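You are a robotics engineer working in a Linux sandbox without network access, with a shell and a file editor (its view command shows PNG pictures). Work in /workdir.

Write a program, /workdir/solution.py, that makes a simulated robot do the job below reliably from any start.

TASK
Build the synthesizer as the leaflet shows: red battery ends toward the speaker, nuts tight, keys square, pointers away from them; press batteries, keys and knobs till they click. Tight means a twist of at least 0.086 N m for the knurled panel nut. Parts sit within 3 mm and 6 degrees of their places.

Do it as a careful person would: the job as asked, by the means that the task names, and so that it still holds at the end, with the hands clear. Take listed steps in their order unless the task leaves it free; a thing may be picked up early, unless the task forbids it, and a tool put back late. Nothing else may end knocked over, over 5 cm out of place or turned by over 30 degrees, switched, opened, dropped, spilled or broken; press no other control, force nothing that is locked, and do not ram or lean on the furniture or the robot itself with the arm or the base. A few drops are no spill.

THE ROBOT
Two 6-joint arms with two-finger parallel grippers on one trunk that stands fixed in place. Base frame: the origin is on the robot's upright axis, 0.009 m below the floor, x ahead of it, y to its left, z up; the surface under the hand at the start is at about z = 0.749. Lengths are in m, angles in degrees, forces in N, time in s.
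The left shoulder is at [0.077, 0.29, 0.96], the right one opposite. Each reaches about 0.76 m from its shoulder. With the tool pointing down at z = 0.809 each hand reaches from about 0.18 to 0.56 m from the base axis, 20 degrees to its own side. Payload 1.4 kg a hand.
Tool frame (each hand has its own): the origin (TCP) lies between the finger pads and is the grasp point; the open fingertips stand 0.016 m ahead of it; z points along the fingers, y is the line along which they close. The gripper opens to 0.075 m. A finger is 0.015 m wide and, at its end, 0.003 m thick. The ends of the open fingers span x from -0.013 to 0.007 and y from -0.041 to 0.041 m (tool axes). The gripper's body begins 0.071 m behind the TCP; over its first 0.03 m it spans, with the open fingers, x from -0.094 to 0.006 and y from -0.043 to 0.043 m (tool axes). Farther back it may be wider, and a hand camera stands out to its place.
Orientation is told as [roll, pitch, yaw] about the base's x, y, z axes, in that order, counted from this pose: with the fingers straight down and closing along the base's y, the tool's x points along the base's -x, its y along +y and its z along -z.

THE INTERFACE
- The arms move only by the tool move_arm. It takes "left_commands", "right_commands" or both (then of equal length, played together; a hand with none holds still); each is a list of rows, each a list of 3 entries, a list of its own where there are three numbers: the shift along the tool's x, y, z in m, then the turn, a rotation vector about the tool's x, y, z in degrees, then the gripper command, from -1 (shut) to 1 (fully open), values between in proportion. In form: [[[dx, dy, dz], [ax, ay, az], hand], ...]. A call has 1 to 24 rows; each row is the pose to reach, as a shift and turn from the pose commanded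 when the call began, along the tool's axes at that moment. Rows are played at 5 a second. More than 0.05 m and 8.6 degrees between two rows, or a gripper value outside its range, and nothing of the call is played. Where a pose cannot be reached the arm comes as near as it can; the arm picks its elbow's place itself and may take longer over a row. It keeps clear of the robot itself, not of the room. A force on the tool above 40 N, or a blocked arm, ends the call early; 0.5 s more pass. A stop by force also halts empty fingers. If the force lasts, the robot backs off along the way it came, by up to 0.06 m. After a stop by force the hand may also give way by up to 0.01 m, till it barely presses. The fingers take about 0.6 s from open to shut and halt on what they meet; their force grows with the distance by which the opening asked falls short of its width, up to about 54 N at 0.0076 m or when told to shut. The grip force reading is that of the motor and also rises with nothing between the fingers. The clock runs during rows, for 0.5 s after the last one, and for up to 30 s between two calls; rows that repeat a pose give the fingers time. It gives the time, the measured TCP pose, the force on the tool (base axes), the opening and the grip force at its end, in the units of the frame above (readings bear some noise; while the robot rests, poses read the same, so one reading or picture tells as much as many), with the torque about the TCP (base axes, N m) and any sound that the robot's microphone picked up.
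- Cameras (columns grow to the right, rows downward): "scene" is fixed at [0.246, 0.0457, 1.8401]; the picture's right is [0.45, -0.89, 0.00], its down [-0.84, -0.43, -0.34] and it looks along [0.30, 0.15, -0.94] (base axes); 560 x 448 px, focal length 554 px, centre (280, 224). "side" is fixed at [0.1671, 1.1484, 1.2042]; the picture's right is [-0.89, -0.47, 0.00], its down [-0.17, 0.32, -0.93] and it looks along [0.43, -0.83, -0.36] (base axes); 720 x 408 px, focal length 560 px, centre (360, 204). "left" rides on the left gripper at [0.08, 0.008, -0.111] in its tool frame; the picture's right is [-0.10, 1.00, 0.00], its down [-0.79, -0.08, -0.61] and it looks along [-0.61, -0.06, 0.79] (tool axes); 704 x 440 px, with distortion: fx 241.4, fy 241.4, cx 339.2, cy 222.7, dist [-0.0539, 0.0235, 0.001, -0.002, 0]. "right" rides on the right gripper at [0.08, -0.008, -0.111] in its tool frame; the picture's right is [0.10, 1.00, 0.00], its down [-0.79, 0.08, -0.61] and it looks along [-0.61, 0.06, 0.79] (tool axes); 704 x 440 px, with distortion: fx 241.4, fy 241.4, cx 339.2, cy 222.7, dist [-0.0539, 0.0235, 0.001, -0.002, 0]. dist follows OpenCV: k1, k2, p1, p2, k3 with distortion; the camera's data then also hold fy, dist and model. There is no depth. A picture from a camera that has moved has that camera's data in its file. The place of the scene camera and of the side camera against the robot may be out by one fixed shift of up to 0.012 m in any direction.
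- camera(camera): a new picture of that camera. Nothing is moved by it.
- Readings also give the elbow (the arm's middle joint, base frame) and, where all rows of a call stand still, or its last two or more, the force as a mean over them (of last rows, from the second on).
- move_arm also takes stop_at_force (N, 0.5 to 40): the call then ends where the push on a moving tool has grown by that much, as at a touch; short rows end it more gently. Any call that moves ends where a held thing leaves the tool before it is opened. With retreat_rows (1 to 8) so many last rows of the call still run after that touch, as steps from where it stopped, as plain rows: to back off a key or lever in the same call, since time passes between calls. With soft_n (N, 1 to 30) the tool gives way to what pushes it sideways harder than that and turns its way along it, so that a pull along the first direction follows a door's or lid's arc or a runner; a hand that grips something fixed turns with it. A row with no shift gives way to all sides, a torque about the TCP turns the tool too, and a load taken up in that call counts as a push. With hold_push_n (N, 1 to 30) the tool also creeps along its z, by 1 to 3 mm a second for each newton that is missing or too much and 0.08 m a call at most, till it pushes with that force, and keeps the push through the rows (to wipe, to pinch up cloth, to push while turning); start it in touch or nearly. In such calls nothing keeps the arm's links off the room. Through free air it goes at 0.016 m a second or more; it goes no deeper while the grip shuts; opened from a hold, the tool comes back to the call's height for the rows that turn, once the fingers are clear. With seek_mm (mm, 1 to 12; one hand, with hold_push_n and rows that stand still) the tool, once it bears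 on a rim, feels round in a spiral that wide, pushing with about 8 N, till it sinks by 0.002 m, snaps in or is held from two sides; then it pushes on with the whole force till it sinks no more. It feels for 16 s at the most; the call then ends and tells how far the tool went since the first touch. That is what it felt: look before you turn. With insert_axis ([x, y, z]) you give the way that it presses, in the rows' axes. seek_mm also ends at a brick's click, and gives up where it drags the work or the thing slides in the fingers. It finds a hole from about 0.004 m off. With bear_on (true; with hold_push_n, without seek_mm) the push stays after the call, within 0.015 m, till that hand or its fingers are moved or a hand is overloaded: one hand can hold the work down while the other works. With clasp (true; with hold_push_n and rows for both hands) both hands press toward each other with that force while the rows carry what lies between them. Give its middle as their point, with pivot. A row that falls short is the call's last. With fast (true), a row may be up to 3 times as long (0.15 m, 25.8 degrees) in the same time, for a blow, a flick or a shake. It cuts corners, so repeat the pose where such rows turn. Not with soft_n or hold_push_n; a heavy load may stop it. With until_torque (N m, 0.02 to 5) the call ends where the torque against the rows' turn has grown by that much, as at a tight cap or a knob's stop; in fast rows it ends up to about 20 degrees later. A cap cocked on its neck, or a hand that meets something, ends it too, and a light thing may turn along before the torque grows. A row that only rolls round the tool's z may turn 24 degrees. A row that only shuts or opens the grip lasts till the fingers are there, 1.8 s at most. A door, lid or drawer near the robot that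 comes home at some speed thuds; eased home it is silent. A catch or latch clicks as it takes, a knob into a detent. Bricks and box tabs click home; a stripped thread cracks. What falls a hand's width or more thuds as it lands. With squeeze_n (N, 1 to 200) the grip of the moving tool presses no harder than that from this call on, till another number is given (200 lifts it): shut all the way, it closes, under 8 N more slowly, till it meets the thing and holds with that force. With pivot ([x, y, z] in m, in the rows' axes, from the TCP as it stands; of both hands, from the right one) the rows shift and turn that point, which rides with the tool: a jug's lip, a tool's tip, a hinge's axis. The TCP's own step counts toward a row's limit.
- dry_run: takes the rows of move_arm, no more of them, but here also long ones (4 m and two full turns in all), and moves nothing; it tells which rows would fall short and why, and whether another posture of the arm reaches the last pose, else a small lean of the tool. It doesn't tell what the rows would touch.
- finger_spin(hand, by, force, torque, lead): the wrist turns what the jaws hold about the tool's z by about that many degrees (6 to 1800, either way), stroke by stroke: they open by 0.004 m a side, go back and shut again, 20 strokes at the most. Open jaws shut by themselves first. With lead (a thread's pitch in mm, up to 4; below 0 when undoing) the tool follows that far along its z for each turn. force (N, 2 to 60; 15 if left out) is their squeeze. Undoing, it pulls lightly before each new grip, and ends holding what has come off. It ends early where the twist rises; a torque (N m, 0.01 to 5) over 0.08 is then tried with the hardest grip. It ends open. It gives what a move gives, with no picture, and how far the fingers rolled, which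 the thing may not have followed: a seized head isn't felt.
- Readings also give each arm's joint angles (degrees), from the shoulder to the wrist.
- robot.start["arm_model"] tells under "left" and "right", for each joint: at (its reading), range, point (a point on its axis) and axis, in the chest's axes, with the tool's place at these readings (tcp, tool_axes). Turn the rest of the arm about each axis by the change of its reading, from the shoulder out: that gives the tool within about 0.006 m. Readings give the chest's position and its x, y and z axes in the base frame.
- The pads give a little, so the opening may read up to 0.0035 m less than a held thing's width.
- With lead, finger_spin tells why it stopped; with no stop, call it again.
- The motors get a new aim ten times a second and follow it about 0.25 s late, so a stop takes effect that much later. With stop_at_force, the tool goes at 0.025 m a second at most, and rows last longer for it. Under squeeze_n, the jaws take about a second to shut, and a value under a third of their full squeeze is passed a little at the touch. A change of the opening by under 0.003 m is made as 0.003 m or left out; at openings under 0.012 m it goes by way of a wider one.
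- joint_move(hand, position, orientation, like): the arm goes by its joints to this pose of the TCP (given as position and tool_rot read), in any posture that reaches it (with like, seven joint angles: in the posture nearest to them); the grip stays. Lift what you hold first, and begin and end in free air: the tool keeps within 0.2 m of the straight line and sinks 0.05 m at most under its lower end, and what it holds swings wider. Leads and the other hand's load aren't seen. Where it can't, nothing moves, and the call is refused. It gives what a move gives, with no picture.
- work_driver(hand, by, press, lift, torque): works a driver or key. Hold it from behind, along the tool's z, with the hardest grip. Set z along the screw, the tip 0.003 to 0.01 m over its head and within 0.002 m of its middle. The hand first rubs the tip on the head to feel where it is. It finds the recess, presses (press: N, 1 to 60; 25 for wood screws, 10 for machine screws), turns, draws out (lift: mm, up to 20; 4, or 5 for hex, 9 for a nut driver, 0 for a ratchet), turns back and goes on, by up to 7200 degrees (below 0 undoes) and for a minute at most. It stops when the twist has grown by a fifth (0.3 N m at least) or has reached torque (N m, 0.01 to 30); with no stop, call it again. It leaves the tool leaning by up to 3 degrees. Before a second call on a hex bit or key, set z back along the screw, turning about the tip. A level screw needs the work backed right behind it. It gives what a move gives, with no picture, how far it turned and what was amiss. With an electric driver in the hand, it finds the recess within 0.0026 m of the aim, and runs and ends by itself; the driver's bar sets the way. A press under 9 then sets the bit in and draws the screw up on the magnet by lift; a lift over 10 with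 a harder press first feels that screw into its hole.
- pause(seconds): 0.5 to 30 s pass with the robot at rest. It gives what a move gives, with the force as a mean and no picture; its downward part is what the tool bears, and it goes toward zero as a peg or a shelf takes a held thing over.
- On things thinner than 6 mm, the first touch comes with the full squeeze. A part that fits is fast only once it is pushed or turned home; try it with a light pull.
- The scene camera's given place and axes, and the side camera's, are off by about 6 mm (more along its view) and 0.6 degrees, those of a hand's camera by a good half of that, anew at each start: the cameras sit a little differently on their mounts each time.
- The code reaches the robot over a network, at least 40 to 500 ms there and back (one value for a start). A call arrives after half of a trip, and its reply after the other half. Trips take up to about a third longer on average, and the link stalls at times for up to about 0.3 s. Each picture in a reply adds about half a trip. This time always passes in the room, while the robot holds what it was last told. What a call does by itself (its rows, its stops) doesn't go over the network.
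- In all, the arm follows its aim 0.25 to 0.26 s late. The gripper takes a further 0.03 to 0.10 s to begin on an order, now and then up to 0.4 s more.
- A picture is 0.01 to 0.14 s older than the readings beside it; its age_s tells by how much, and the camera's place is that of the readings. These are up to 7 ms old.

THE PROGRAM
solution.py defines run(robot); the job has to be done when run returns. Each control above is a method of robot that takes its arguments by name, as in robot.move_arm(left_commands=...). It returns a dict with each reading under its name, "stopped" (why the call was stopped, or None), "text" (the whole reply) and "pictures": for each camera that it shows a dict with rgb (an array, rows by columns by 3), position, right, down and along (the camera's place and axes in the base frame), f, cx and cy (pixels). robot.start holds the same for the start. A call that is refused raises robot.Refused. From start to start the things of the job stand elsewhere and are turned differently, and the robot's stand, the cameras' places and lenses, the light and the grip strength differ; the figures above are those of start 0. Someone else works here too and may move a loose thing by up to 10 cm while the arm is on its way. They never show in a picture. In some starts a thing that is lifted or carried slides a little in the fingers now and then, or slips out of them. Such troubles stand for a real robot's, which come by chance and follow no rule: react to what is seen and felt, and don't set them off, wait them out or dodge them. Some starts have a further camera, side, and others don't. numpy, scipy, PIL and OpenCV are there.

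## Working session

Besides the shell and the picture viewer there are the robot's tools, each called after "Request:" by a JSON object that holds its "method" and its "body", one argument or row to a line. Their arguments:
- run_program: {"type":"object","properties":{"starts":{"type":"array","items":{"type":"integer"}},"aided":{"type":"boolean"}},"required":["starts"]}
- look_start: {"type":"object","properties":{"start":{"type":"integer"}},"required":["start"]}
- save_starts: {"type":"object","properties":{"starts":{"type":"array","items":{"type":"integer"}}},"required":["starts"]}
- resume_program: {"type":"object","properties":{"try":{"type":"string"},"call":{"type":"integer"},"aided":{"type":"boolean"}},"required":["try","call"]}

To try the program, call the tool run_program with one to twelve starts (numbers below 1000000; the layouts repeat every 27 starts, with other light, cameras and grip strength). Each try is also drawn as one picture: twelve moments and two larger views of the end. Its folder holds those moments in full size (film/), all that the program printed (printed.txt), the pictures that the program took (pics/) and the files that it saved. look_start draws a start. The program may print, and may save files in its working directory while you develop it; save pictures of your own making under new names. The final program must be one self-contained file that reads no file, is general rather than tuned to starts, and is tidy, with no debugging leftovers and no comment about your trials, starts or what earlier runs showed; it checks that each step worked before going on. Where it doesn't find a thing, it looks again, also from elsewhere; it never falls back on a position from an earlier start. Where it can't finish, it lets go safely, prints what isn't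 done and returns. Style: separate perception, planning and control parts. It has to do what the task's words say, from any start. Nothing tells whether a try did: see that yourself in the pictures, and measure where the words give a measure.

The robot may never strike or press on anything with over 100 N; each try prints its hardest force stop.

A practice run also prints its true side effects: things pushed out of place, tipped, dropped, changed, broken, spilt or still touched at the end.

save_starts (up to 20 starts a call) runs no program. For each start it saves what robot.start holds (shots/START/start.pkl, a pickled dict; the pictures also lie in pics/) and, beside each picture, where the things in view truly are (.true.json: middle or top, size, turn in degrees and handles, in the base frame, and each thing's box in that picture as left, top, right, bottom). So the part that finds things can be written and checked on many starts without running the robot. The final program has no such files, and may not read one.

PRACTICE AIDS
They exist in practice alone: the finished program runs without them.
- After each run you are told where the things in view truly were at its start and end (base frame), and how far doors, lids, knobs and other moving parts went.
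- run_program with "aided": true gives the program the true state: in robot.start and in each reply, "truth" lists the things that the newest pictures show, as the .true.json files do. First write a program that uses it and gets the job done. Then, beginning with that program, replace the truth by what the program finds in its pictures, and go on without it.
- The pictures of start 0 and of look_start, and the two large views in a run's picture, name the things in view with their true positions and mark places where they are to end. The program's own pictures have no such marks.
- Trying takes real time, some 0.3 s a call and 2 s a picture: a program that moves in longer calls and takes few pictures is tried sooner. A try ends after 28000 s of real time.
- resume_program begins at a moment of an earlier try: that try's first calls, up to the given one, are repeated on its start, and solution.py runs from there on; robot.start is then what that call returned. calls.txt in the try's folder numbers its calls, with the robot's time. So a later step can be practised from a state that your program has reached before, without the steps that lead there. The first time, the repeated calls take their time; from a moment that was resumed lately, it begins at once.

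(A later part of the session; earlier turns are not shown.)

```bash
cd /workdir && cat parts/d_scene.py parts/e_find.py
```

```text
def read_tool(reply, side):
    """The tool's pose as the motors read it."""
    rotation = Rotation.from_euler("xyz", reply[side + "_tool_rot"], degrees=True).as_matrix()
    return pose(rotation, np.multiply(reply[side + "_position"], 1000)) @ FINGERS_DOWN


Shot = namedtuple("Shot", "side picture joints opening")
View = namedtuple("View", "picture camera")
FAINTLY_SEEN, CLEARLY_SEEN = 0.28, 0.42


class Scene:
    """All that is known about the arms, their cameras and the things on the table."""
    TABLE_HEIGHT = 743

    def __init__(self, start):
        self.belief = belief = Belief()
        self.arms = {side: ArmModel(belief, side) for side in SHOULDERS}
        self.mounts, self.cameras, self.fingers = {}, {}, {}
        self.table = Body(belief, "table").put(None, shift(z=self.TABLE_HEIGHT), doubt((0, 0, 10), 0))
        self.trays = [Body(belief, side + " tray", tray_shape(side)) for side in SHOULDERS]
        self.plinth = Body(belief, "plinth", plinth_shape())
        self.batteries = [Body(belief, "battery", battery_shape()) for _ in HOLDERS]
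        self.speaker = Body(belief, "speaker", speaker_shape())
        self.board = Body(belief, "circuit board", board_shape())
        self.panel = Body(belief, "front panel", panel_shape())
        self.nuts = [Body(belief, "nut", nut_shape()) for _ in STUDS]
        self.knobs = [Body(belief, colour + " knob", knob_shape(colour)) for colour in KNOB_PLACES]
        self.keys = [Body(belief, "key", key_shape()) for _ in KEY_PLACES]
        self.parts = [self.plinth, *self.batteries, self.speaker, self.board, self.panel,
                      *self.nuts, *self.knobs, *self.keys]
        self.readings = start
        self.catch_up()
        for side, arm in self.arms.items():
            self.mounts[side] = inv(read_tool(start, side)) @ Picture(start["pictures"][side]).reported
            self.cameras[side] = Body(belief, "camera").put(arm, self.mounts[side], doubt((2, 2, 4), 0.25))
            self.fingers[side] = Body(belief, "fingers").put(arm, np.eye(4), doubt(0.3, 0.1))

    def catch_up(self):
        """Sets the arms' models to the latest readings."""
        for side, arm in self.arms.items():
            arm.read(solve_joints(side, read_tool(self.readings, side)), 1000 * self.readings[side + "_opening"])

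    def shot(self, side, data):
        picture = Picture(data)
        joints = solve_joints(side, picture.reported @ inv(self.mounts[side]))
        return Shot(side, picture, joints, self.arms[side].opening)

    def recall(self, shot):
        """Sets the arm's model to the moment of a shot; gives the picture with the camera's pose."""
        self.arms[shot.side].read(shot.joints, shot.opening)
        return View(shot.picture, self.cameras[shot.side].pose)

    def mask_gripper(self, shot):
        shot.picture.covered[:] = 0
        shot.picture.cover(finger_shape(round(shot.opening)), inv(self.cameras[shot.side].local))

    def known(self, without=None):
        """The things whose place is known, save one and what it carries."""
        return [body for body in self.trays + self.parts if body.parent and without not in (body, body.parent)]

    def layers(self):
        """The plinth and the long parts on it, topmost first."""
        return [body for body in (self.panel, self.board) if body.parent is self.plinth] + [self.plinth]

    def floor(self, points, without=None):
        """The height of the topmost known surface at each point of the table."""
        points = np.c_[points[:, :2], np.full(len(points), self.table.pose[Z, 3])]
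        above = points.mean(0) + 1e5 * UP
        depth, _ = trace([(body.shape, shift(*-above) @ body.pose) for body in self.known(without)], points - above)
        return points[:, Z] + 1e5 * (1 - np.minimum(depth, 1))

    def placed(self, camera, without):
        """The shapes around, with their views in a camera."""
        return [(body.shape, inv(camera) @ body.pose) for body in self.known() if body is not without]

    def measure(self, shot, body):
        """Fits a body to a shot; a fit far from what was expected scores less."""
        camera = self.cameras[shot.side]
        expected, _, spread = self.belief.expect(camera, body)
        fit = locate(shot.picture, body.shape, self.placed(camera.pose, body), expected, spread)
        return fit._replace(score=fit.score and fit.score / (1 + (self.belief.surprise(camera, body, fit) / 7) ** 4))

    def track(self, shot, body, least=CLEARLY_SEEN, share=0.0, leeway=None):
        """Corrects all estimates by a body's edges in a shot; gives the fit, or None if it isn't seen there.

        The leeway is how far the body may have moved; that is granted only where it fits clearly better.
        """
        fit = self.measure(shot, body)
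        if leeway is not None:
            movable = self.plinth if body in self.layers() else body
            movable.loosen(leeway)
            elsewhere = self.measure(shot, body)
            if elsewhere.score > max(fit.score + 0.1, CLEARLY_SEEN) and elsewhere.share > max(0.7 * fit.share, share, 0.15):
                fit = elsewhere
            else:
                movable.loosen(-leeway)
        if fit.score < least or fit.share < share:
            return None
        self.belief.fuse(self.cameras[shot.side], body, fit)
        return fit

    def track_fingers(self, shot):
        """Finds how the camera sits on its hand from the fingers' outline."""
        self.fingers[shot.side].shape = finger_shape(shot.opening)
        return self.track(shot, self.fingers[shot.side], 0.6)
# =============================================================================
# Perception 3: finding things whose place is not known
# =============================================================================

SEARCHED = np.array([[140, -540], [880, 880]])
ON_FLOOR = ((3, 3, 0.4), (0.3, 0.3, 12))
PROPPED = ((3, 3, 3), (10, 10, 12))
AROUND = 9 * np.array([[0, 0, 1], [1, 0, 1], [-1, 0, 1], [0, 1, 1], [0, -1, 1]])
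LONG_KINDS = ("tray", "plinth", "board", "panel")
RESTS = {"board": (14, doubt((10, 10, 7), (7, 5, 3))), "panel": (14, doubt((10, 10, 7), (6, 2, 3)))}

# How a kind stands out from above: weights of log red, green and blue, length, width, height.
Look = namedtuple("Look", "tint length width height")
DARK = (-0.33, -0.33, -0.33)
LOOKS = {
    "tray": [Look((-1, 0, 0.3), 264, 250, 8)],
    "plinth": [Look((0, -0.6, -0.4), 262, 82, 14)],
    "board": [Look((-1, 1, 0), 252, 58, 20)],
    "panel": [Look(DARK, 252, 60, 20)],
    "speaker": [Look(DARK, 33, 33, 22)],
    "battery": [Look((-1, 1, 0), 38, 15, 12)],
    "red knob": [Look((1, -1, 0), 20, 20, 12)],
    "yellow knob": [Look((0.3, 0.7, -1), 20, 20, 12)],
    "green knob": [Look((-0.7, 1, -0.3), 20, 20, 12)],
    "blue knob": [Look((-0.7, -0.3, 1), 20, 20, 12)],
    "key": [Look((-0.3, 0, 1.3), 20, 20, 14)],
    "nut": [Look(DARK, 6, 6, 21), Look(DARK, 6, 6, 13), Look((-2, 0, 2), 16, 16, 10), Look(DARK, 16, 16, 12),
            Look((0, 0, 1), 16, 16, 16)]}


def slopes_from_above(views, tint, height, cell):
    """The direction in which a tint grows sharply, on a level grid, averaged over views; and the grid's corner."""
    eyes = np.array([camera[:2, 3] for _, camera in views])
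    low, high = np.maximum(eyes.min(0) - 430, SEARCHED[0]), np.minimum(eyes.max(0) + 430, SEARCHED[1])
    x, y = np.meshgrid(*(np.arange(a + 1.5 * cell, b, 4 * cell) for a, b in zip(low, high)), indexing="ij")
    total, count = 0, 0.05
    for picture, camera in views:
        points = carry(inv(camera), np.dstack([x, y, np.full(x.shape, height)]))
        weight = cv2.erode(picture.shows(points) * ((camera[Z, 3] - height) / norm(points, axis=2)) ** 4,
                           cv2.getStructuringElement(cv2.MORPH_CROSS, (3, 3)))
        weight, pixels = (cv2.resize(a.astype(np.float32), None, fx=4, fy=4) for a in (weight, picture.project(points)))
        value = cv2.GaussianBlur(picture.sample(pixels, picture.log_blur(1.0) @ np.float32(tint)), (0, 0), 0.8)
        along_x, along_y = np.gradient(value)
        total = total + np.array([along_x, along_y]) * (weight / (cv2.magnitude(along_x, along_y) + 0.05))
        count = count + weight
    return total / count, low


def candidates(views, look, table, most):
    """The places on the table that stand out with this look on all four sides, as (merit, pose), best first."""
    cell = 4 if look.length > 100 else 1.5
    slopes, corner = slopes_from_above(views, look.tint, table[Z, 3] + look.height, cell)
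    rows, columns = slopes.shape[1:]
    half = np.array([look.length, look.width]) / 2 / cell
    border = int(norm(half)) + 2
    slopes = np.pad(slopes, ((0, 0), (border, border), (border, border)))
    best, best_yaw = np.zeros((2, rows, columns), np.float32)
    for yaw in [0] if look.length == look.width else range(-90, 90, 3 if look.length > 100 else 15):
        sides = []
        for quarter in range(4):
            out, along = turn(Z, yaw + 90 * quarter)[:2, :2].T.astype(np.float32)
            inward = cv2.dilate(-out[X] * slopes[X] - out[Y] * slopes[Y], np.ones((3, 3) if half[0] > 3 else (1, 1)))
            marks = np.linspace(-0.85, 0.85, 7) if look.length > 100 else np.linspace(-0.4, 0.4, 3)
            offsets = np.rint(border + out * half[quarter % 2] + np.outer(marks, along) * half[1 - quarter % 2])
            sides.append(sum(inward[i:i + rows, j:j + columns] for i, j in offsets.astype(int)) / len(marks))
        merit = np.sqrt(np.sqrt(np.prod(np.maximum(sides, 0.02), 0)))
        best_yaw[merit > best] = yaw
        best = np.maximum(best, merit)
    peaks = np.argwhere((best >= cv2.dilate(best, np.ones((13, 13)))) & (best > 0.08))
    peaks = sorted(map(tuple, peaks), key=lambda peak: -best[peak])[:most]
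    return [(best[peak], table @ shift(*corner + np.multiply(peak, cell)) @ turn(Z, best_yaw[peak])) for peak in peaks]


def clearness(view, points):
    """Grows with the share of the points that a view shows, and with their nearness."""
    points = carry(inv(view.camera), points)
    return (view.picture.shows(points) / np.sqrt(norm(points, axis=1))).mean()


def resting_ways(kind):
    """The ways in which a small part may rest: orientation, deviations, and how much less likely it is."""
    headings, halves = turn(Z, np.arange(0, 360, 45)), turn(Z, np.arange(0, 180, 30))
    upright = turn(Z, [0, 30, 60] if kind == "key" else [0])
    if kind == "battery":
        ways = [(combine(turn(Z, [0, 180]), shift(6)), PROPPED, 0)]
    elif kind == "speaker":
        ways = [(upright, ON_FLOOR, 0), (upright, PROPPED, 0.03), (combine(headings, turn(Y, 45)), PROPPED, 0.03),
                (combine(turn(Y, 180)), ON_FLOOR, 0.15)]
    else:
        ways = [(upright, ON_FLOOR, 0), (combine(headings if kind == "nut" else halves, turn(Y, 90)), ON_FLOOR, 0.04),
                (combine(headings, turn(Y, 30), turn(Z, [0, 45] if kind == "key" else 0)), PROPPED, 0.06)]
        ways += [(combine(turn(Y, 180)), ON_FLOOR, 0.1)] * (kind == "nut")
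    return [(rest, deviations, handicap) for rests, deviations, handicap in ways for rest in rests]


Sighting = namedtuple("Sighting", "score place spread")


class Finder:
    """Tries shapes at the candidate places and keeps what fits the pictures best."""
    LEAST, SURE = 0.33, 0.45

    def __init__(self, scene):
        self.scene = scene
        self.mistaken = []

    def long_thing(self, body, shots, rise=0):
        """Finds a tray, the plinth, the board or the panel, even before the arms' errors are known."""
        scene = self.scene
        body.parent = None
        views = [scene.recall(shot) for shot in shots]
        groups = [[index] for index in range(len(shots))]
        groups += [[index for index, shot in enumerate(shots) if shot.side == side] for side in SHOULDERS]
        height, spread = RESTS.get(body.kind, (0, doubt((12, 12, 0), (0, 0, 3))))
        rivals = [tray.pose[:3, 3] for tray in scene.trays if tray.parent and body.kind == "tray"]
        trials = []
        for group in filter(None, groups):
            found = candidates([views[index] for index in group], LOOKS[body.kind][0], shift(z=rise) @ scene.table.pose, 4)
            for merit, place in found:
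                marks = carry(place @ shift(z=height), body.shape.centres)
                nearest = sorted(group, key=lambda index: -clearness(views[index], marks))[:3]
                trials += [(merit, shots[index], inv(scene.table.pose) @ place) for index in nearest
                           if all(norm(place[:3, 3] - rival) > 200 for rival in rivals)]
        best = (0.5, None, None)
        for count, (_, shot, place) in enumerate(sorted(trials, key=lambda trial: -trial[0])):
            if count >= 8 and best[0] > 0.66:
                break
            scene.recall(shot)
            for local in combine(place, shift(z=height), turn(Z, [0, 90, -90] if body.kind == "tray" else [0, 180])):
                if body.kind != "tray" or local[X, X] > 0.7:
                    fit = scene.measure(shot, body.put(scene.table, local, spread))
                    best = max(best, (fit.score - 0.6 * max(0.45 - fit.share, 0), shot, local), key=lambda trial: trial[0])
        body.parent = None
        if best[1]:
            scene.recall(best[1])
            scene.track(best[1], body.put(scene.table, best[2], spread))
        return bool(best[1])

    def examine(self, part, shape, views, place, spread):
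        """Fits one guess to each of the views in turn."""
        scores, slack = [], doubt(0.8, 0.2)
        for picture, camera in views:
            expected, others = inv(camera) @ place, self.scene.placed(camera, part)
            fit = locate(picture, shape, others, expected, spread + slack)
            scores.append(fit.score * min(fit.share / 0.5, 1) * min(likeness(picture, shape, fit.view, others) + 0.3, 1))
            if part.kind == "nut":
                scores[-1] += 0.3 * sum(self.bores([View(picture, np.eye(4))], fit.view, part))
            if np.mean(scores) < 0.15:
                break
            if fit.score > 0.25:
                gain = spread @ inv(np.eye(6) + fit.information @ (spread + slack))
                place = moved(place, gain @ (fit.information @ twist_between(expected, fit.view) + fit.pull))
                spread = spread - gain @ fit.information @ spread
        return Sighting(sum(scores) / max(len(views), 1), place, (spread + spread.T) / 2)

    def identify(self, part, views, spot):
        """How well a small part fits near a spot, resting in the likeliest way."""
        around = carry(spot, AROUND)
        views = [view for view in views if view.picture.shows(carry(inv(view.camera), around)).all()]
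        views = sorted(views, key=lambda view: norm(view.camera[:3, 3] - spot[:3, 3]))[:3]
        shape = Shape(part.shape.solids[:1]) if part.kind == "knob" else part.shape
        floors = self.scene.floor(around, part)
        uneven = np.ptp(floors) > 2
        best = Sighting(0, spot, None)
        for rest, deviations, handicap in resting_ways(part.kind):
            if deviations is PROPPED and not uneven and part.shape.radius < 15:
                continue
            for floor in (floors.min(), floors.max()) if uneven and deviations is ON_FLOOR else [floors.min()]:
                place = spot @ rest
                place[Z, 3] = floor - carry(rest, shape.points)[:, Z].min()
                trial = self.examine(part, shape, views, place, doubt(*deviations, place))
                best = max(best, trial._replace(score=trial.score - handicap), key=lambda sighting: sighting.score)
        return best._replace(place=self.oriented(part, views, best.place))

    def oriented(self, part, views, place):
        """Settles what the outline leaves open: which end has the bore, and where the pointer is."""
        if part.kind == "battery":
            return aligned(shift(*place[:3, 3]) @ turn(Z, heading(place[:3, X])), place[:3, X] * [1, 1, 0], place[:3, X])
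        if part.kind in ("key", "knob") and -np.diff(self.bores(views, place, part))[0] > 0.6 * place[Z, Z]:
            place = place @ turn(X, 180)
        if part.kind == "knob":
            channel = 1 if part.name == "red knob" else 0
            stripe = sum(weight * np.log(colours[..., channel] + 20).mean(0)
                         for weight, colours in self.circles(views, place, (3.5, 5, 6.5), 8.4))
            place = place @ turn(Z, 5 * np.argmax(stripe * (-1 if part.name == "yellow knob" else 1)))
        return place

    @staticmethod
    def circles(views, place, radii, height):
        """For each view of a part's top face: how squarely it is seen, and its colours along circles."""
        points = np.multiply.outer(radii, turn(Z, np.arange(0, 360, 5))[:, :3, Y]) + height * UP
        for picture, camera in views:
            facing = unit(carry(inv(place), camera[:3, 3])[0] - height * UP)[Z]
            if facing > 0.2:
                yield facing, picture.sample(picture.project(carry(inv(camera) @ place, points)))

    def bores(self, views, place, part):
        """For a part's top and its bottom: above zero if the middle is dark, below zero if it is plain."""
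        radii, height = (1.4, 4.3 if part.kind == "nut" else 6), part.shape.points[:, Z].max()
        return [sum(weight * np.clip(np.diff(np.log(np.median(colours.max(2), axis=1) + 10))[0] - 0.3, -0.3, 0.6)
                    for weight, colours in self.circles(views, end, radii, height))
                for end in (place, place @ turn(X, 180))]

    def sightings(self, part, views, count, near, rise):
        """Tries a small part at the spots that look most like it, lying that high above the table."""
        scene, found = self.scene, []
        spots = sum((candidates(views, look, shift(z=rise) @ scene.table.pose, 100) for look in LOOKS[part.name]), [])
        if not spots:
            return found
        centres = np.array([spot[:3, 3] for _, spot in spots])
        heights = np.max([scene.floor(centres + offset) for offset in AROUND], 0) - centres[:, Z]
        merits = np.array([merit for merit, _ in spots]) - 0.3 * (abs(heights) > TRAY_HEIGHT + 2)
        if near is not None:
            merits -= np.minimum(norm((centres - near)[:, :2], axis=1) / 600, 0.2)
        for wrong in self.mistaken:
            merits -= 0.12 * (norm((centres - wrong)[:, :2], axis=1) < 12)
        for _ in range(count + 1 + len(LOOKS[part.name])):
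            best = merits.argmax()
            if merits[best] > 0.15:
                sighting = self.identify(part, views, spots[best][1])
                found.append(sighting._replace(score=sighting.score + 0.5 * (merits[best] - 0.55)))
                merits[norm(centres - centres[best], axis=1) < 8] = 0
        return found

    def small_parts(self, parts, views, guesses=()):
        """Finds parts that are all alike; guesses are poses at which the first of them is expected."""
        scene, part, missing = self.scene, parts[0], list(parts)
        near = part.pose[:3, 3] if part.parent else None
        for each in parts:
            each.parent = None
        found = self.sightings(part, views, len(parts), near, 0)
        found += [self.examine(part, part.shape, views, guess, doubt(1.5, 5)) for guess in guesses]
        if sum(sighting.score > self.SURE for sighting in found) < len(parts):
            top = scene.layers()[0]
            found += self.sightings(part, views, 1, near, top.shape.solids[0].points[:, Z].max() + top.local[Z, 3] - 4)
        for score, place, spread in sorted(found, key=lambda sighting: -sighting.score):
            gaps = [body.shape.distance(carry(inv(body.pose), place[:3, 3]), 9)[0]
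                    for body in scene.known() if body.kind not in LONG_KINDS]
            if missing and score > self.LEAST and min(gaps, default=9) > 3:
                spread = spread + doubt((2, 2, 0.3), (0.3, 0.3, 3), place)
                missing.pop(0).put(scene.table, inv(scene.table.pose) @ place, spread)
        return not missing
```

```bash
cd /workdir && cat parts/f_plan.py
```

```text
# =============================================================================
# Planning: which hand takes a part how, and whether it is set down on the way
# =============================================================================

JOINT_LOW, JOINT_HIGH = np.array([-100, -60, 27, -86, -86, -115]), np.array([100, 112, 160, 86, 86, 115])
CHEST_FRONT = 168
TABLE_BEFORE_TRAYS = 150
JAW_PLAY = 12
HOVER = 35

# grips: tool poses in the part's frame; eased: the same, no flatter than the table allows.
Grasps = namedtuple("Grasps", "grips eased width opening cost")
Move = namedtuple("Move", "cost side grasp goal final")


def pinches(places, width, cost=0.0, steepest=50, overlap=4.5, play=JAW_PLAY):
    """Grasps that close along the y of each place, from all tilts about that line."""
    tilts = np.arange(-steepest, steepest + 1, 5 if steepest <= 60 else 10)
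    grips, eased = (combine(places, turn(Y, angles), FINGERS_DOWN, shift(z=overlap - FINGERTIP))
                    for angles in (tilts, tilts if steepest <= 60 else tilts.clip(-38, 38)))
    cost = np.add.outer(np.broadcast_to(cost, len(places)), (abs(tilts) - 45).clip(0) / 10).ravel()
    return Grasps(grips, eased, np.full(len(grips), width), np.full(len(grips), min(width + play, 75)), cost)


@functools.cache
def grasps_for(kind):
    round_about, square, both_ways = (turn(Z, np.arange(0, 360, step)) for step in (15, 90, 180))
    if kind == "plinth":
        families = [pinches(combine(shift(HOLDERS[1] + 17, 0, 26.5), both_ways), 21, steepest=30)]
    elif kind == "battery":
        rolls = np.arange(-30, 31, 10)
        families = [pinches(combine(turn(X, rolls), shift(z=1), both_ways), 14, np.repeat(abs(rolls) / 15, 2)),
                    pinches(combine(shift(z=1), turn(Z, [90, 270])), 50, 3)]
    elif kind == "board":
        switches = combine(shift([-40, 0, 40], -14, 8.5), square)
        stems = combine(shift(*np.transpose(KEY_PLACES + list(KNOB_PLACES.values())), 17), round_about)
        families = [pinches(switches, 13.4, abs(switches[:, X, 3]) / 30, 55),
                    pinches(stems, 6, 3 + abs(stems[:, X, 3]) / 15, 55, play=16)]
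    elif kind == "panel":
        rolled = [shift(y=29 * np.sign(roll)) @ turn(X, roll) @ shift(y=-29 * np.sign(roll)) for roll in range(-8, 9, 4)]
        places = combine(shift(np.arange(-100, 101, 20), 0, 3), rolled, both_ways)
        flat = combine(shift(np.arange(-60, 61, 20), 0, 3), both_ways)
        families = [pinches(places, 58, (places[:, X, 3] / 55) ** 2 + lean(places) / 4, 50, overlap=6),
                    pinches(flat, 58, 2 + (flat[:, X, 3] / 45) ** 2, 0, overlap=2.5)]
    elif kind == "speaker":
        families = [pinches(combine(shift(z=6), round_about), 40, steepest=140)]
    else:
        families = [pinches(combine(shift(z=2), square if kind == "key" else round_about), 17.5, steepest=140)]
    return Grasps(*(np.concatenate(field) for field in zip(*families)))


def pick_out(grasps, which):
    return Grasps(*(field[which] for field in grasps))


class Planner:
    RELAY_COST = 2.0

    def __init__(self, scene):
        self.scene = scene

    def strain(self, side, tools):
        """How near tool poses bring an arm to its limits; inf where it can't go."""
        joints = self.scene.arms[side].reading_for(tools)
        room = np.nan_to_num(np.minimum(joints - JOINT_LOW, JOINT_HIGH - joints), nan=-1)
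        hindmost = carry(tools, [[102, 0, -136], [-94, 0, -71], [-44, 0, -166]])[..., X].min(-1)
        cost = np.exp(-room.clip(0) / 10).sum(-1) + ((75 - joints[..., 2]).clip(0) / 30) ** 2
        return np.where((room.min(-1) > 0) & (hindmost > CHEST_FRONT), cost, np.inf)

    def crowding(self, tools, openings, without):
        """How near the open hand comes to things at these poses; very high where it would meet them."""
        points, room = hand_points(openings)
        points = carry(tools, points).reshape(-1, 3)
        gap = np.minimum(points[:, Z] - self.scene.table.pose[Z, 3], 12)
        for body in self.scene.known(without):
            near = np.flatnonzero(in_bounds(points, carry(body.pose, body.shape.points), 12))
            gap[near] = np.minimum(gap[near], body.shape.distance(carry(inv(body.pose), points[near]), 12))
        gap = gap.reshape(room.shape) - room
        return 0.05 * np.exp(-gap.clip(0) / 2).sum(1) + 10 * (0.3 - gap.min(1)).clip(0)

    def effort(self, side, places, grips, openings, without, steep):
        """The cost of holding a part with each grip (columns) at each place (rows)."""
        tools = combine(places, grips)
        cost = self.strain(side, tools) + (np.degrees(np.arccos(-tools[:, Z, Z].clip(-1, 1))) / steep) ** 2
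        cost[tools[:, Z, Z] > -0.5] = np.inf
        able = np.isfinite(cost)
        cost[able] += self.crowding(tools[able], np.resize(openings, len(tools))[able], without)
        return cost.reshape(-1, len(grips))

    def free_room(self, without):
        """A function that tells how far points lie from the nearest thing, tray rim or edge of the table."""
        cell, corner = 4, SEARCHED[0]

        def cells(points):
            return np.rint((points[..., :2] - corner) / cell).astype(np.int32)

        free = np.zeros(cells(SEARCHED[1])[::-1], np.uint8)
        rims = [carry(tray.pose @ shift(-ahead), tray.shape.solids[0].points)
                for ahead in (0, TABLE_BEFORE_TRAYS) for tray in self.scene.trays if tray.parent]
        cv2.fillConvexPoly(free, cv2.convexHull(cells(np.vstack(rims))), 1)
        for body in self.scene.known(without):
            for solid in body.shape.solids:
                is_floor = body.kind == "tray" and solid.colour != "pine"
                cv2.drawContours(free, [cv2.convexHull(cells(carry(body.pose, solid.points)))], 0, 0, 1 if is_floor else -1)
        room = cell * cv2.distanceTransform(np.pad(free[1:-1, 1:-1], 1), cv2.DIST_L2, 3).T
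        return lambda points: room[tuple(np.moveaxis(cells(points).clip(0, np.subtract(room.shape, 1)), -1, 0))]

    def spots(self, part, yaw, room):
        """Upright poses all over the table for a part with this yaw, and the room that each has around it."""
        x, y = np.mgrid[220:560:12, -420:620:12].reshape(2, -1)
        low, high = part.shape.points.min(0), part.shape.points.max(0)
        places = shift(x, y, self.scene.floor(np.c_[x, y], part) - low[Z]) @ turn(Z, yaw)
        footprint = itertools.product(*(np.linspace(a, b, 2 + int((b - a) / 25)) for a, b in zip(low[:2], high)), [0])
        return places, room(carry(places, list(footprint))).min(1)

    def stations(self, part):
        """Free poses to set a part down at, before either arm and between the two."""
        room, result = self.free_room(part), []
        for yaw in range(0, 360, 30):
            places, margin = self.spots(part, yaw, room)
            for wish in ((300, 0), (400, 300), (400, -300)):
                cost = norm(places[:, :2, 3] - wish, axis=1) + 4 * (45 - margin).clip(0) + 1000 * (margin < 16)
                result += [places[cost.argmin()]] * int(cost.min() < 1000)
        return np.array(result)

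    def work_places(self):
        """Poses for the plinth, best first, at which both hands reach its parts and can stand over its studs."""
        plinth = self.scene.plinth
        room, options = self.free_room(plinth), []
        for yaw in range(-135, -44, 15):
            places, margin = self.spots(plinth, yaw, room)
            marks = carry(places, [[STUDS[0], 0, 0], [STUDS[1], 0, 0], [0, 0, 0]])[..., :2]
            left, right = (norm(marks - shoulder[:2], axis=2) for shoulder in SHOULDERS.values())
            cost = (10 * (np.minimum(left, right) - 420).clip(0).sum(1) + 3 * (left[:, 2] - 400).clip(0) + right[:, 2]
                    + 10 * (290 - marks[..., X]).clip(0).sum(1) + 6 * (45 - margin).clip(0) + 1000 * (margin < 16))
            options.append((cost.min() + 2 * abs(yaw + 90), places[cost.argmin()]))
        options.sort(key=lambda option: option[0])
        return np.array([place for cost, place in options if cost < options[0][0] + 40])

    def next_move(self, part, goals, shunned=()):
        """The cheapest way to bring a part to one of its goals, or else to a station from which that is easier."""
        grasps = grasps_for(part.kind)
        take, seat, moves = {}, {}, []
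        for side in SHOULDERS:
            take[side] = self.effort(side, part.pose, grasps.grips, grasps.opening, None, 45)[0] + grasps.cost
            for tool in shunned:
                take[side] += 4 * np.exp(-3 * ((part.pose @ grasps.grips - tool)[:, :3, :3] ** 2).sum((1, 2)))
            seat[side] = self.effort(side, shift(z=2) @ goals, grasps.grips, grasps.opening - 4, part, 22)
            moves.append(self.cheapest(side, grasps, goals, take[side] + seat[side] + 5 * (lean(part.pose) > 15), True))
        if min(move.cost for move in moves) > self.RELAY_COST + 1:
            stations = self.stations(part)
            onward = np.full(len(stations), 30.0)
            for side in SHOULDERS:
                finish = seat[side].min(0) + grasps.cost
                best = np.argsort(finish)[:40]
                retake = self.effort(side, stations, grasps.grips[best], grasps.opening[best], part, 45)
                onward = np.minimum(onward, (retake + finish[best]).min(1))
            for side in SHOULDERS:
                best = np.argsort(take[side])[:40]
                lay = self.effort(side, stations, grasps.eased[best], grasps.opening[best], part, 60)
                total = take[side][best] + lay + onward[:, None] + self.RELAY_COST
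                moves.append(self.cheapest(side, pick_out(grasps, best), stations, total, False))
        return min(moves, key=lambda move: move.cost)

    def slide(self, part, goals):
        """Where a flat part is easier to take after a short slide on its rests, and how the fingertips slide it."""
        grasps = grasps_for(part.kind)
        x, y = np.mgrid[-36:37:12, -10:11:10].reshape(2, -1)
        changes = combine(shift(x, y), turn(Z, [-10, 0, 10]))
        targets, gain = part.pose @ changes, np.inf
        for side in SHOULDERS:
            finish = self.effort(side, shift(z=2) @ goals, grasps.grips, grasps.opening - 4, part, 22).min(0) + grasps.cost
            able = finish < 12
            take = self.effort(side, targets, grasps.grips[able], grasps.opening[able], part, 45)
            gain = np.minimum(gain, (take + finish[able]).min(1, initial=30))
        gain += norm(carry(changes, part.shape.centres) - part.shape.centres, axis=2).mean(1) / 40
        for body in self.scene.known(part):
            if body.kind != "tray":
                points = carry(inv(targets) @ body.pose, body.shape.points) * [1, 1, 0]
                gain += part.shape.distance(points.reshape(-1, 3), 2).reshape(len(targets), -1).min(1) * -0.3 + 0.6
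        off_rests = abs(carry(inv(self.scene.trays[1].pose), targets[:, :3, 3]) - PANEL_REST)[:, :2] - [16, 20]
        gain += off_rests.clip(0).sum(1) * (off_rests.max(1).min() < 0)
        x, y = np.mgrid[-30:31:15, -16:17:8].reshape(2, -1)
        touches = pinches(combine(shift(x, y, 3), turn(Z, range(0, 360, 15))), 0, overlap=-3, play=30)
        ends = np.array([part.pose, targets[gain.argmin()]])
        moves = [self.cheapest(side, touches, ends[1:], norm(touches.grips[None, :, :2, 3] / [40, 15], axis=2)
                               + self.effort(side, ends, touches.grips, 30, part, 45).sum(0), False) for side in SHOULDERS]
        move = min(moves, key=lambda option: option.cost)
        return move._replace(cost=gain.min() + move.cost / 10)

    def fingertips_on(self, part):
        """How shut fingertips best stand on the top of a part."""
        top = shift(*part.pose[:2, 3], carry(part.pose, part.shape.solids[0].points)[:, Z].max())[None]
        touches = pinches(turn(Z, range(0, 360, 15)), 0, steepest=20, overlap=-1.5, play=0)
        moves = []
        for side, shoulder in SHOULDERS.items():
            askew = abs(wrapped(heading(-touches.grips[:, :3, X]) - heading(top[0, :3, 3] - shoulder)))
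            cost = self.effort(side, top, touches.grips, 0, part, 10) + askew / 60 + norm(top[0, :3, 3] - shoulder) / 200
            moves.append(self.cheapest(side, touches, top, cost, True))
        return min(moves, key=lambda move: move.cost)

    def vantage(self, side, target, swing):
        """A tool pose, turned by about swing, from which the camera sees a point well; and its cost."""
        height = max(self.scene.table.pose[Z, 3] + 100, target[Z] + 65)
        turns = np.array([1, 0.6, 0.3, 0]) * swing
        stands = combine(shift(*target[:2], height), turn(Z, heading(target - SHOULDERS[side])), shift(range(-240, 41, 20)))
        tools = np.array([combine(stands, turn(Y, range(-36, 13, 6)), turn(Z, angle), shift(30), FINGERS_DOWN)
                          for angle in turns])
        seen = carry(inv(tools @ self.scene.mounts[side]), target)[..., 0, :]
        cost = (self.strain(side, tools) + norm(seen, axis=-1) / 100 + 2 * norm(unit(seen)[..., :2] - [0, -0.35], axis=-1)
                + abs(turns - swing)[:, None] / 40)
        return cost.min(), tools.reshape(-1, 4, 4)[cost.argmin()]

    @staticmethod
    def cheapest(side, grasps, places, cost, final):
        place, grasp = np.unravel_index(cost.argmin(), cost.shape)
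        return Move(cost[place, grasp], side, pick_out(grasps, grasp), places[place], final)
```

```bash
cd /workdir && cat parts/g_control.py
```

```text
# =============================================================================
# Control: moving one arm
# =============================================================================

class Setback(Exception):
    """A step has not worked; the job looks again and tries anew."""


class Displaced(Setback):
    """The plinth has been moved."""


class Lost(Exception):
    """The job can't go on."""


class Arm:
    """The joints are soft and stick, so fine moves carry a small, fading shake that works them loose."""
    FRICTION = np.array([0.3, 0.75, -0.55, 0.35, 0.45, 0.35])
    STIFFNESS = np.array([80, 80, 80, 10, 10, 5])
    TRAVEL_HEIGHT = 95

    def __init__(self, robot, scene, side, team):
        self.robot, self.scene, self.side, self.team = robot, scene, side, team
        self.model = scene.arms[side]
        self.aim, self.aim_known = self.model.reading, False
        self.droop = np.array([0, 0, -0.2, 0.1, -0.05, 0])
        self.opening = 75
        self.load = None
        self.snapped = False

    def tool_at(self, joints):
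        return joint_frames(self.side, joints)[-1]

    def order(self, control, **arguments):
        try:
            reply = self.scene.readings = control(**arguments)
        except self.robot.Refused as refusal:
            raise Setback(str(refusal)) from refusal
        self.scene.catch_up()
        self.snapped |= any(sound in str(reply.get("heard")) for sound in ("snap", "click"))
        if reply["stopped"]:
            for arm in self.team.values():
                arm.aim, arm.aim_known = arm.model.reading, False
            raise Setback(reply["stopped"])

    def play(self, path, **options):
        """Plays joint angles, one set to a row."""
        for first in range(0, len(path), 24):
            batch, start = path[first:first + 24], self.tool_at(self.aim)
            twists = [twist_between(start, self.tool_at(joints)) for joints in batch]
            rows = [[(t[:3] / 1000).tolist(), np.degrees(t[3:]).tolist(), self.opening / 37.5 - 1] for t in twists]
            self.order(self.robot.move_arm, **{self.side + "_commands": rows}, **options)
            self.aim = batch[-1]

    def steps(self, waypoints, mm=40, degrees=7):
        """The way from the present aim through the waypoints, cut into rows."""
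        path = []
        for start, end in zip([self.aim, *waypoints], waypoints):
            tools = [self.tool_at(joints) for joints in np.linspace(start, end, 5)]
            twists = np.array([twist_between(a, b) for a, b in zip(tools, tools[1:])])
            count = 4 * max(norm(twists[:, :3], axis=1).max() / mm, np.degrees(norm(twists[:, 3:], axis=1)).max() / degrees)
            path += list(np.linspace(start, end, int(np.ceil(count - 1e-3)) + 1)[1:])
        return path

    def raised(self, joints, mm):
        """Joint angles for the tool that much higher; at full stretch the shoulder lifts it."""
        higher = solve_joints(self.side, shift(z=mm) @ self.tool_at(joints))
        if ((higher > JOINT_LOW - 1) & (higher < JOINT_HIGH + 1)).all():
            return higher
        reach = norm((self.tool_at(joints)[:3, 3] - SHOULDERS[self.side])[:2])
        return joints - np.eye(6)[1] * np.degrees(mm / reach)

    def aloft(self, joints):
        """The same posture, raised till hand and load pass over everything."""
        points = hand_points(75)[0]
        if self.load:
            points = np.vstack([points, carry(self.load.local, self.load.shape.points)])
        lowest = carry(self.model.askew @ self.tool_at(joints + self.model.errors[0]), points)[:, Z].min()
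        return self.raised(joints, max(self.scene.table.pose[Z, 3] + self.TRAVEL_HEIGHT - lowest, 0))

    def jump(self, joints):
        """A move in free air that needs no knowledge of the present aim."""
        tool = self.tool_at(joints)
        angles = Rotation.from_matrix((tool @ FINGERS_DOWN)[:3, :3]).as_euler("xyz", degrees=True)
        self.order(self.robot.joint_move, hand=self.side, position=(tool[:3, 3] / 1000).tolist(),
                   orientation=angles.tolist())
        self.aim, self.aim_known = joints, True

    def travel(self, joints):
        """Up, across and down."""
        if not self.aim_known:
            self.play(self.steps([self.raised(self.aloft(self.aim), 20)]))
            self.jump(self.aim)
        across = np.linspace(self.aim, joints, 2 + int(abs(joints - self.aim).max() / 25))
        self.play(self.steps([self.aloft(between) for between in across] + [joints]) + [joints])
        self.aim_known = abs(self.aim - self.model.reading).max() < 4

    def hover(self, tool, height=HOVER):
        self.travel(self.raised(self.joints_for(tool), height))

    def lift(self, mm):
        self.play(self.steps([self.raised(self.aim, mm)], 12))

    def joints_for(self, tool):
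        joints = self.model.reading_for(tool)
        if not np.isfinite(joints).all():
            raise Setback("out of reach")
        return joints + self.droop

    def shaken(self, path, strength=2.5):
        sizes = np.r_[np.full(len(path), strength), np.linspace(3, 0.8, 12), 0]
        rows = path + (path or [self.aim])[-1:] * 13
        return list(rows + np.outer(sizes * (-1) ** np.arange(len(rows), 0, -1), self.FRICTION))

    def ease(self, tool, mm=8):
        """A slow, shaken move; gives by how much the tool has missed its aim."""
        self.play(self.shaken(self.steps([self.joints_for(tool)], mm, 2)))
        return self.model.pose[:3, 3] - tool[:3, 3]

    def settle(self, tool, within=0.6):
        """Brings the tool to a pose in free air, and learns how far the joints droop there."""
        for _ in range(3):
            miss = self.ease(tool)
            self.droop += 0.25 * (self.aim - self.model.reading - self.droop)
            if norm(miss) < within:
                break

    def reach(self, tool):
        """Brings the tool to a pose close to things, making up for what it misses by; gives the last miss."""
        bias, last = np.zeros(3), np.full(3, np.inf)
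        for _ in range(4):
            miss = self.ease(shift(*bias) @ tool) + bias
            if norm(miss[:2]) < 1.3 and -2 < miss[Z] < 1.2 or miss[Z] > max(last[Z] - 0.3, 3.5):
                break
            bias, last = bias - 0.6 * miss.clip(-5, 5), miss
        return miss

    def open_to(self, opening):
        self.opening, self.load = opening, None
        self.play([self.aim] * 2)

    def grip(self, squeeze):
        """Shuts the jaws and gives their opening. A part that shifts as they close may stop the call."""
        self.opening, joints = 0, self.aim
        try:
            self.play([joints] * 2, squeeze_n=squeeze)
        except Setback:
            self.play([joints] * 4, squeeze_n=squeeze)
        return self.model.opening

    def yielding(self, force):
        """How far the joints give way while the fingertips push with this force."""
        frames = joint_frames(self.side, self.model.reading)
        tip = carry(frames[-1], [0, 0, FINGERTIP])[0]
        return np.degrees(np.r_[force, np.cross(tip, force)] @ joint_twists(frames) / 1000 / self.STIFFNESS)

    def press(self, forces):
        """Pushes down harder and harder till something snaps home, and eases off again."""
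        touching = self.model.reading + self.droop
        for force in forces:
            if not self.snapped:
                self.play(self.steps([touching + self.yielding(-force * UP)], 6, 3))
        self.play(self.steps([touching], 12, 4))

    def wind(self, path):
        """Turns what the jaws hold along a path, leading the joints by their friction; tells whether it resisted."""
        try:
            self.play(list(path + 0.8 * abs(self.FRICTION) * np.tanh(np.gradient(path, axis=0) / 0.15))[1:], until_torque=0.11)
        except Setback:
            return True
        return False

    def wrench(self, joints, twist):
        """Turns on clockwise in small steps; tells whether the wrist came to bear this twist, friction aside."""
        self.play([joints] * 2, squeeze_n=200)
        for _ in range(10):
            self.play([self.aim + 0.7 * np.eye(6)[5]] * 2)
            if np.radians((self.aim - self.model.reading - self.FRICTION)[5]) * self.STIFFNESS[5] > twist:
                return True
        return False
```

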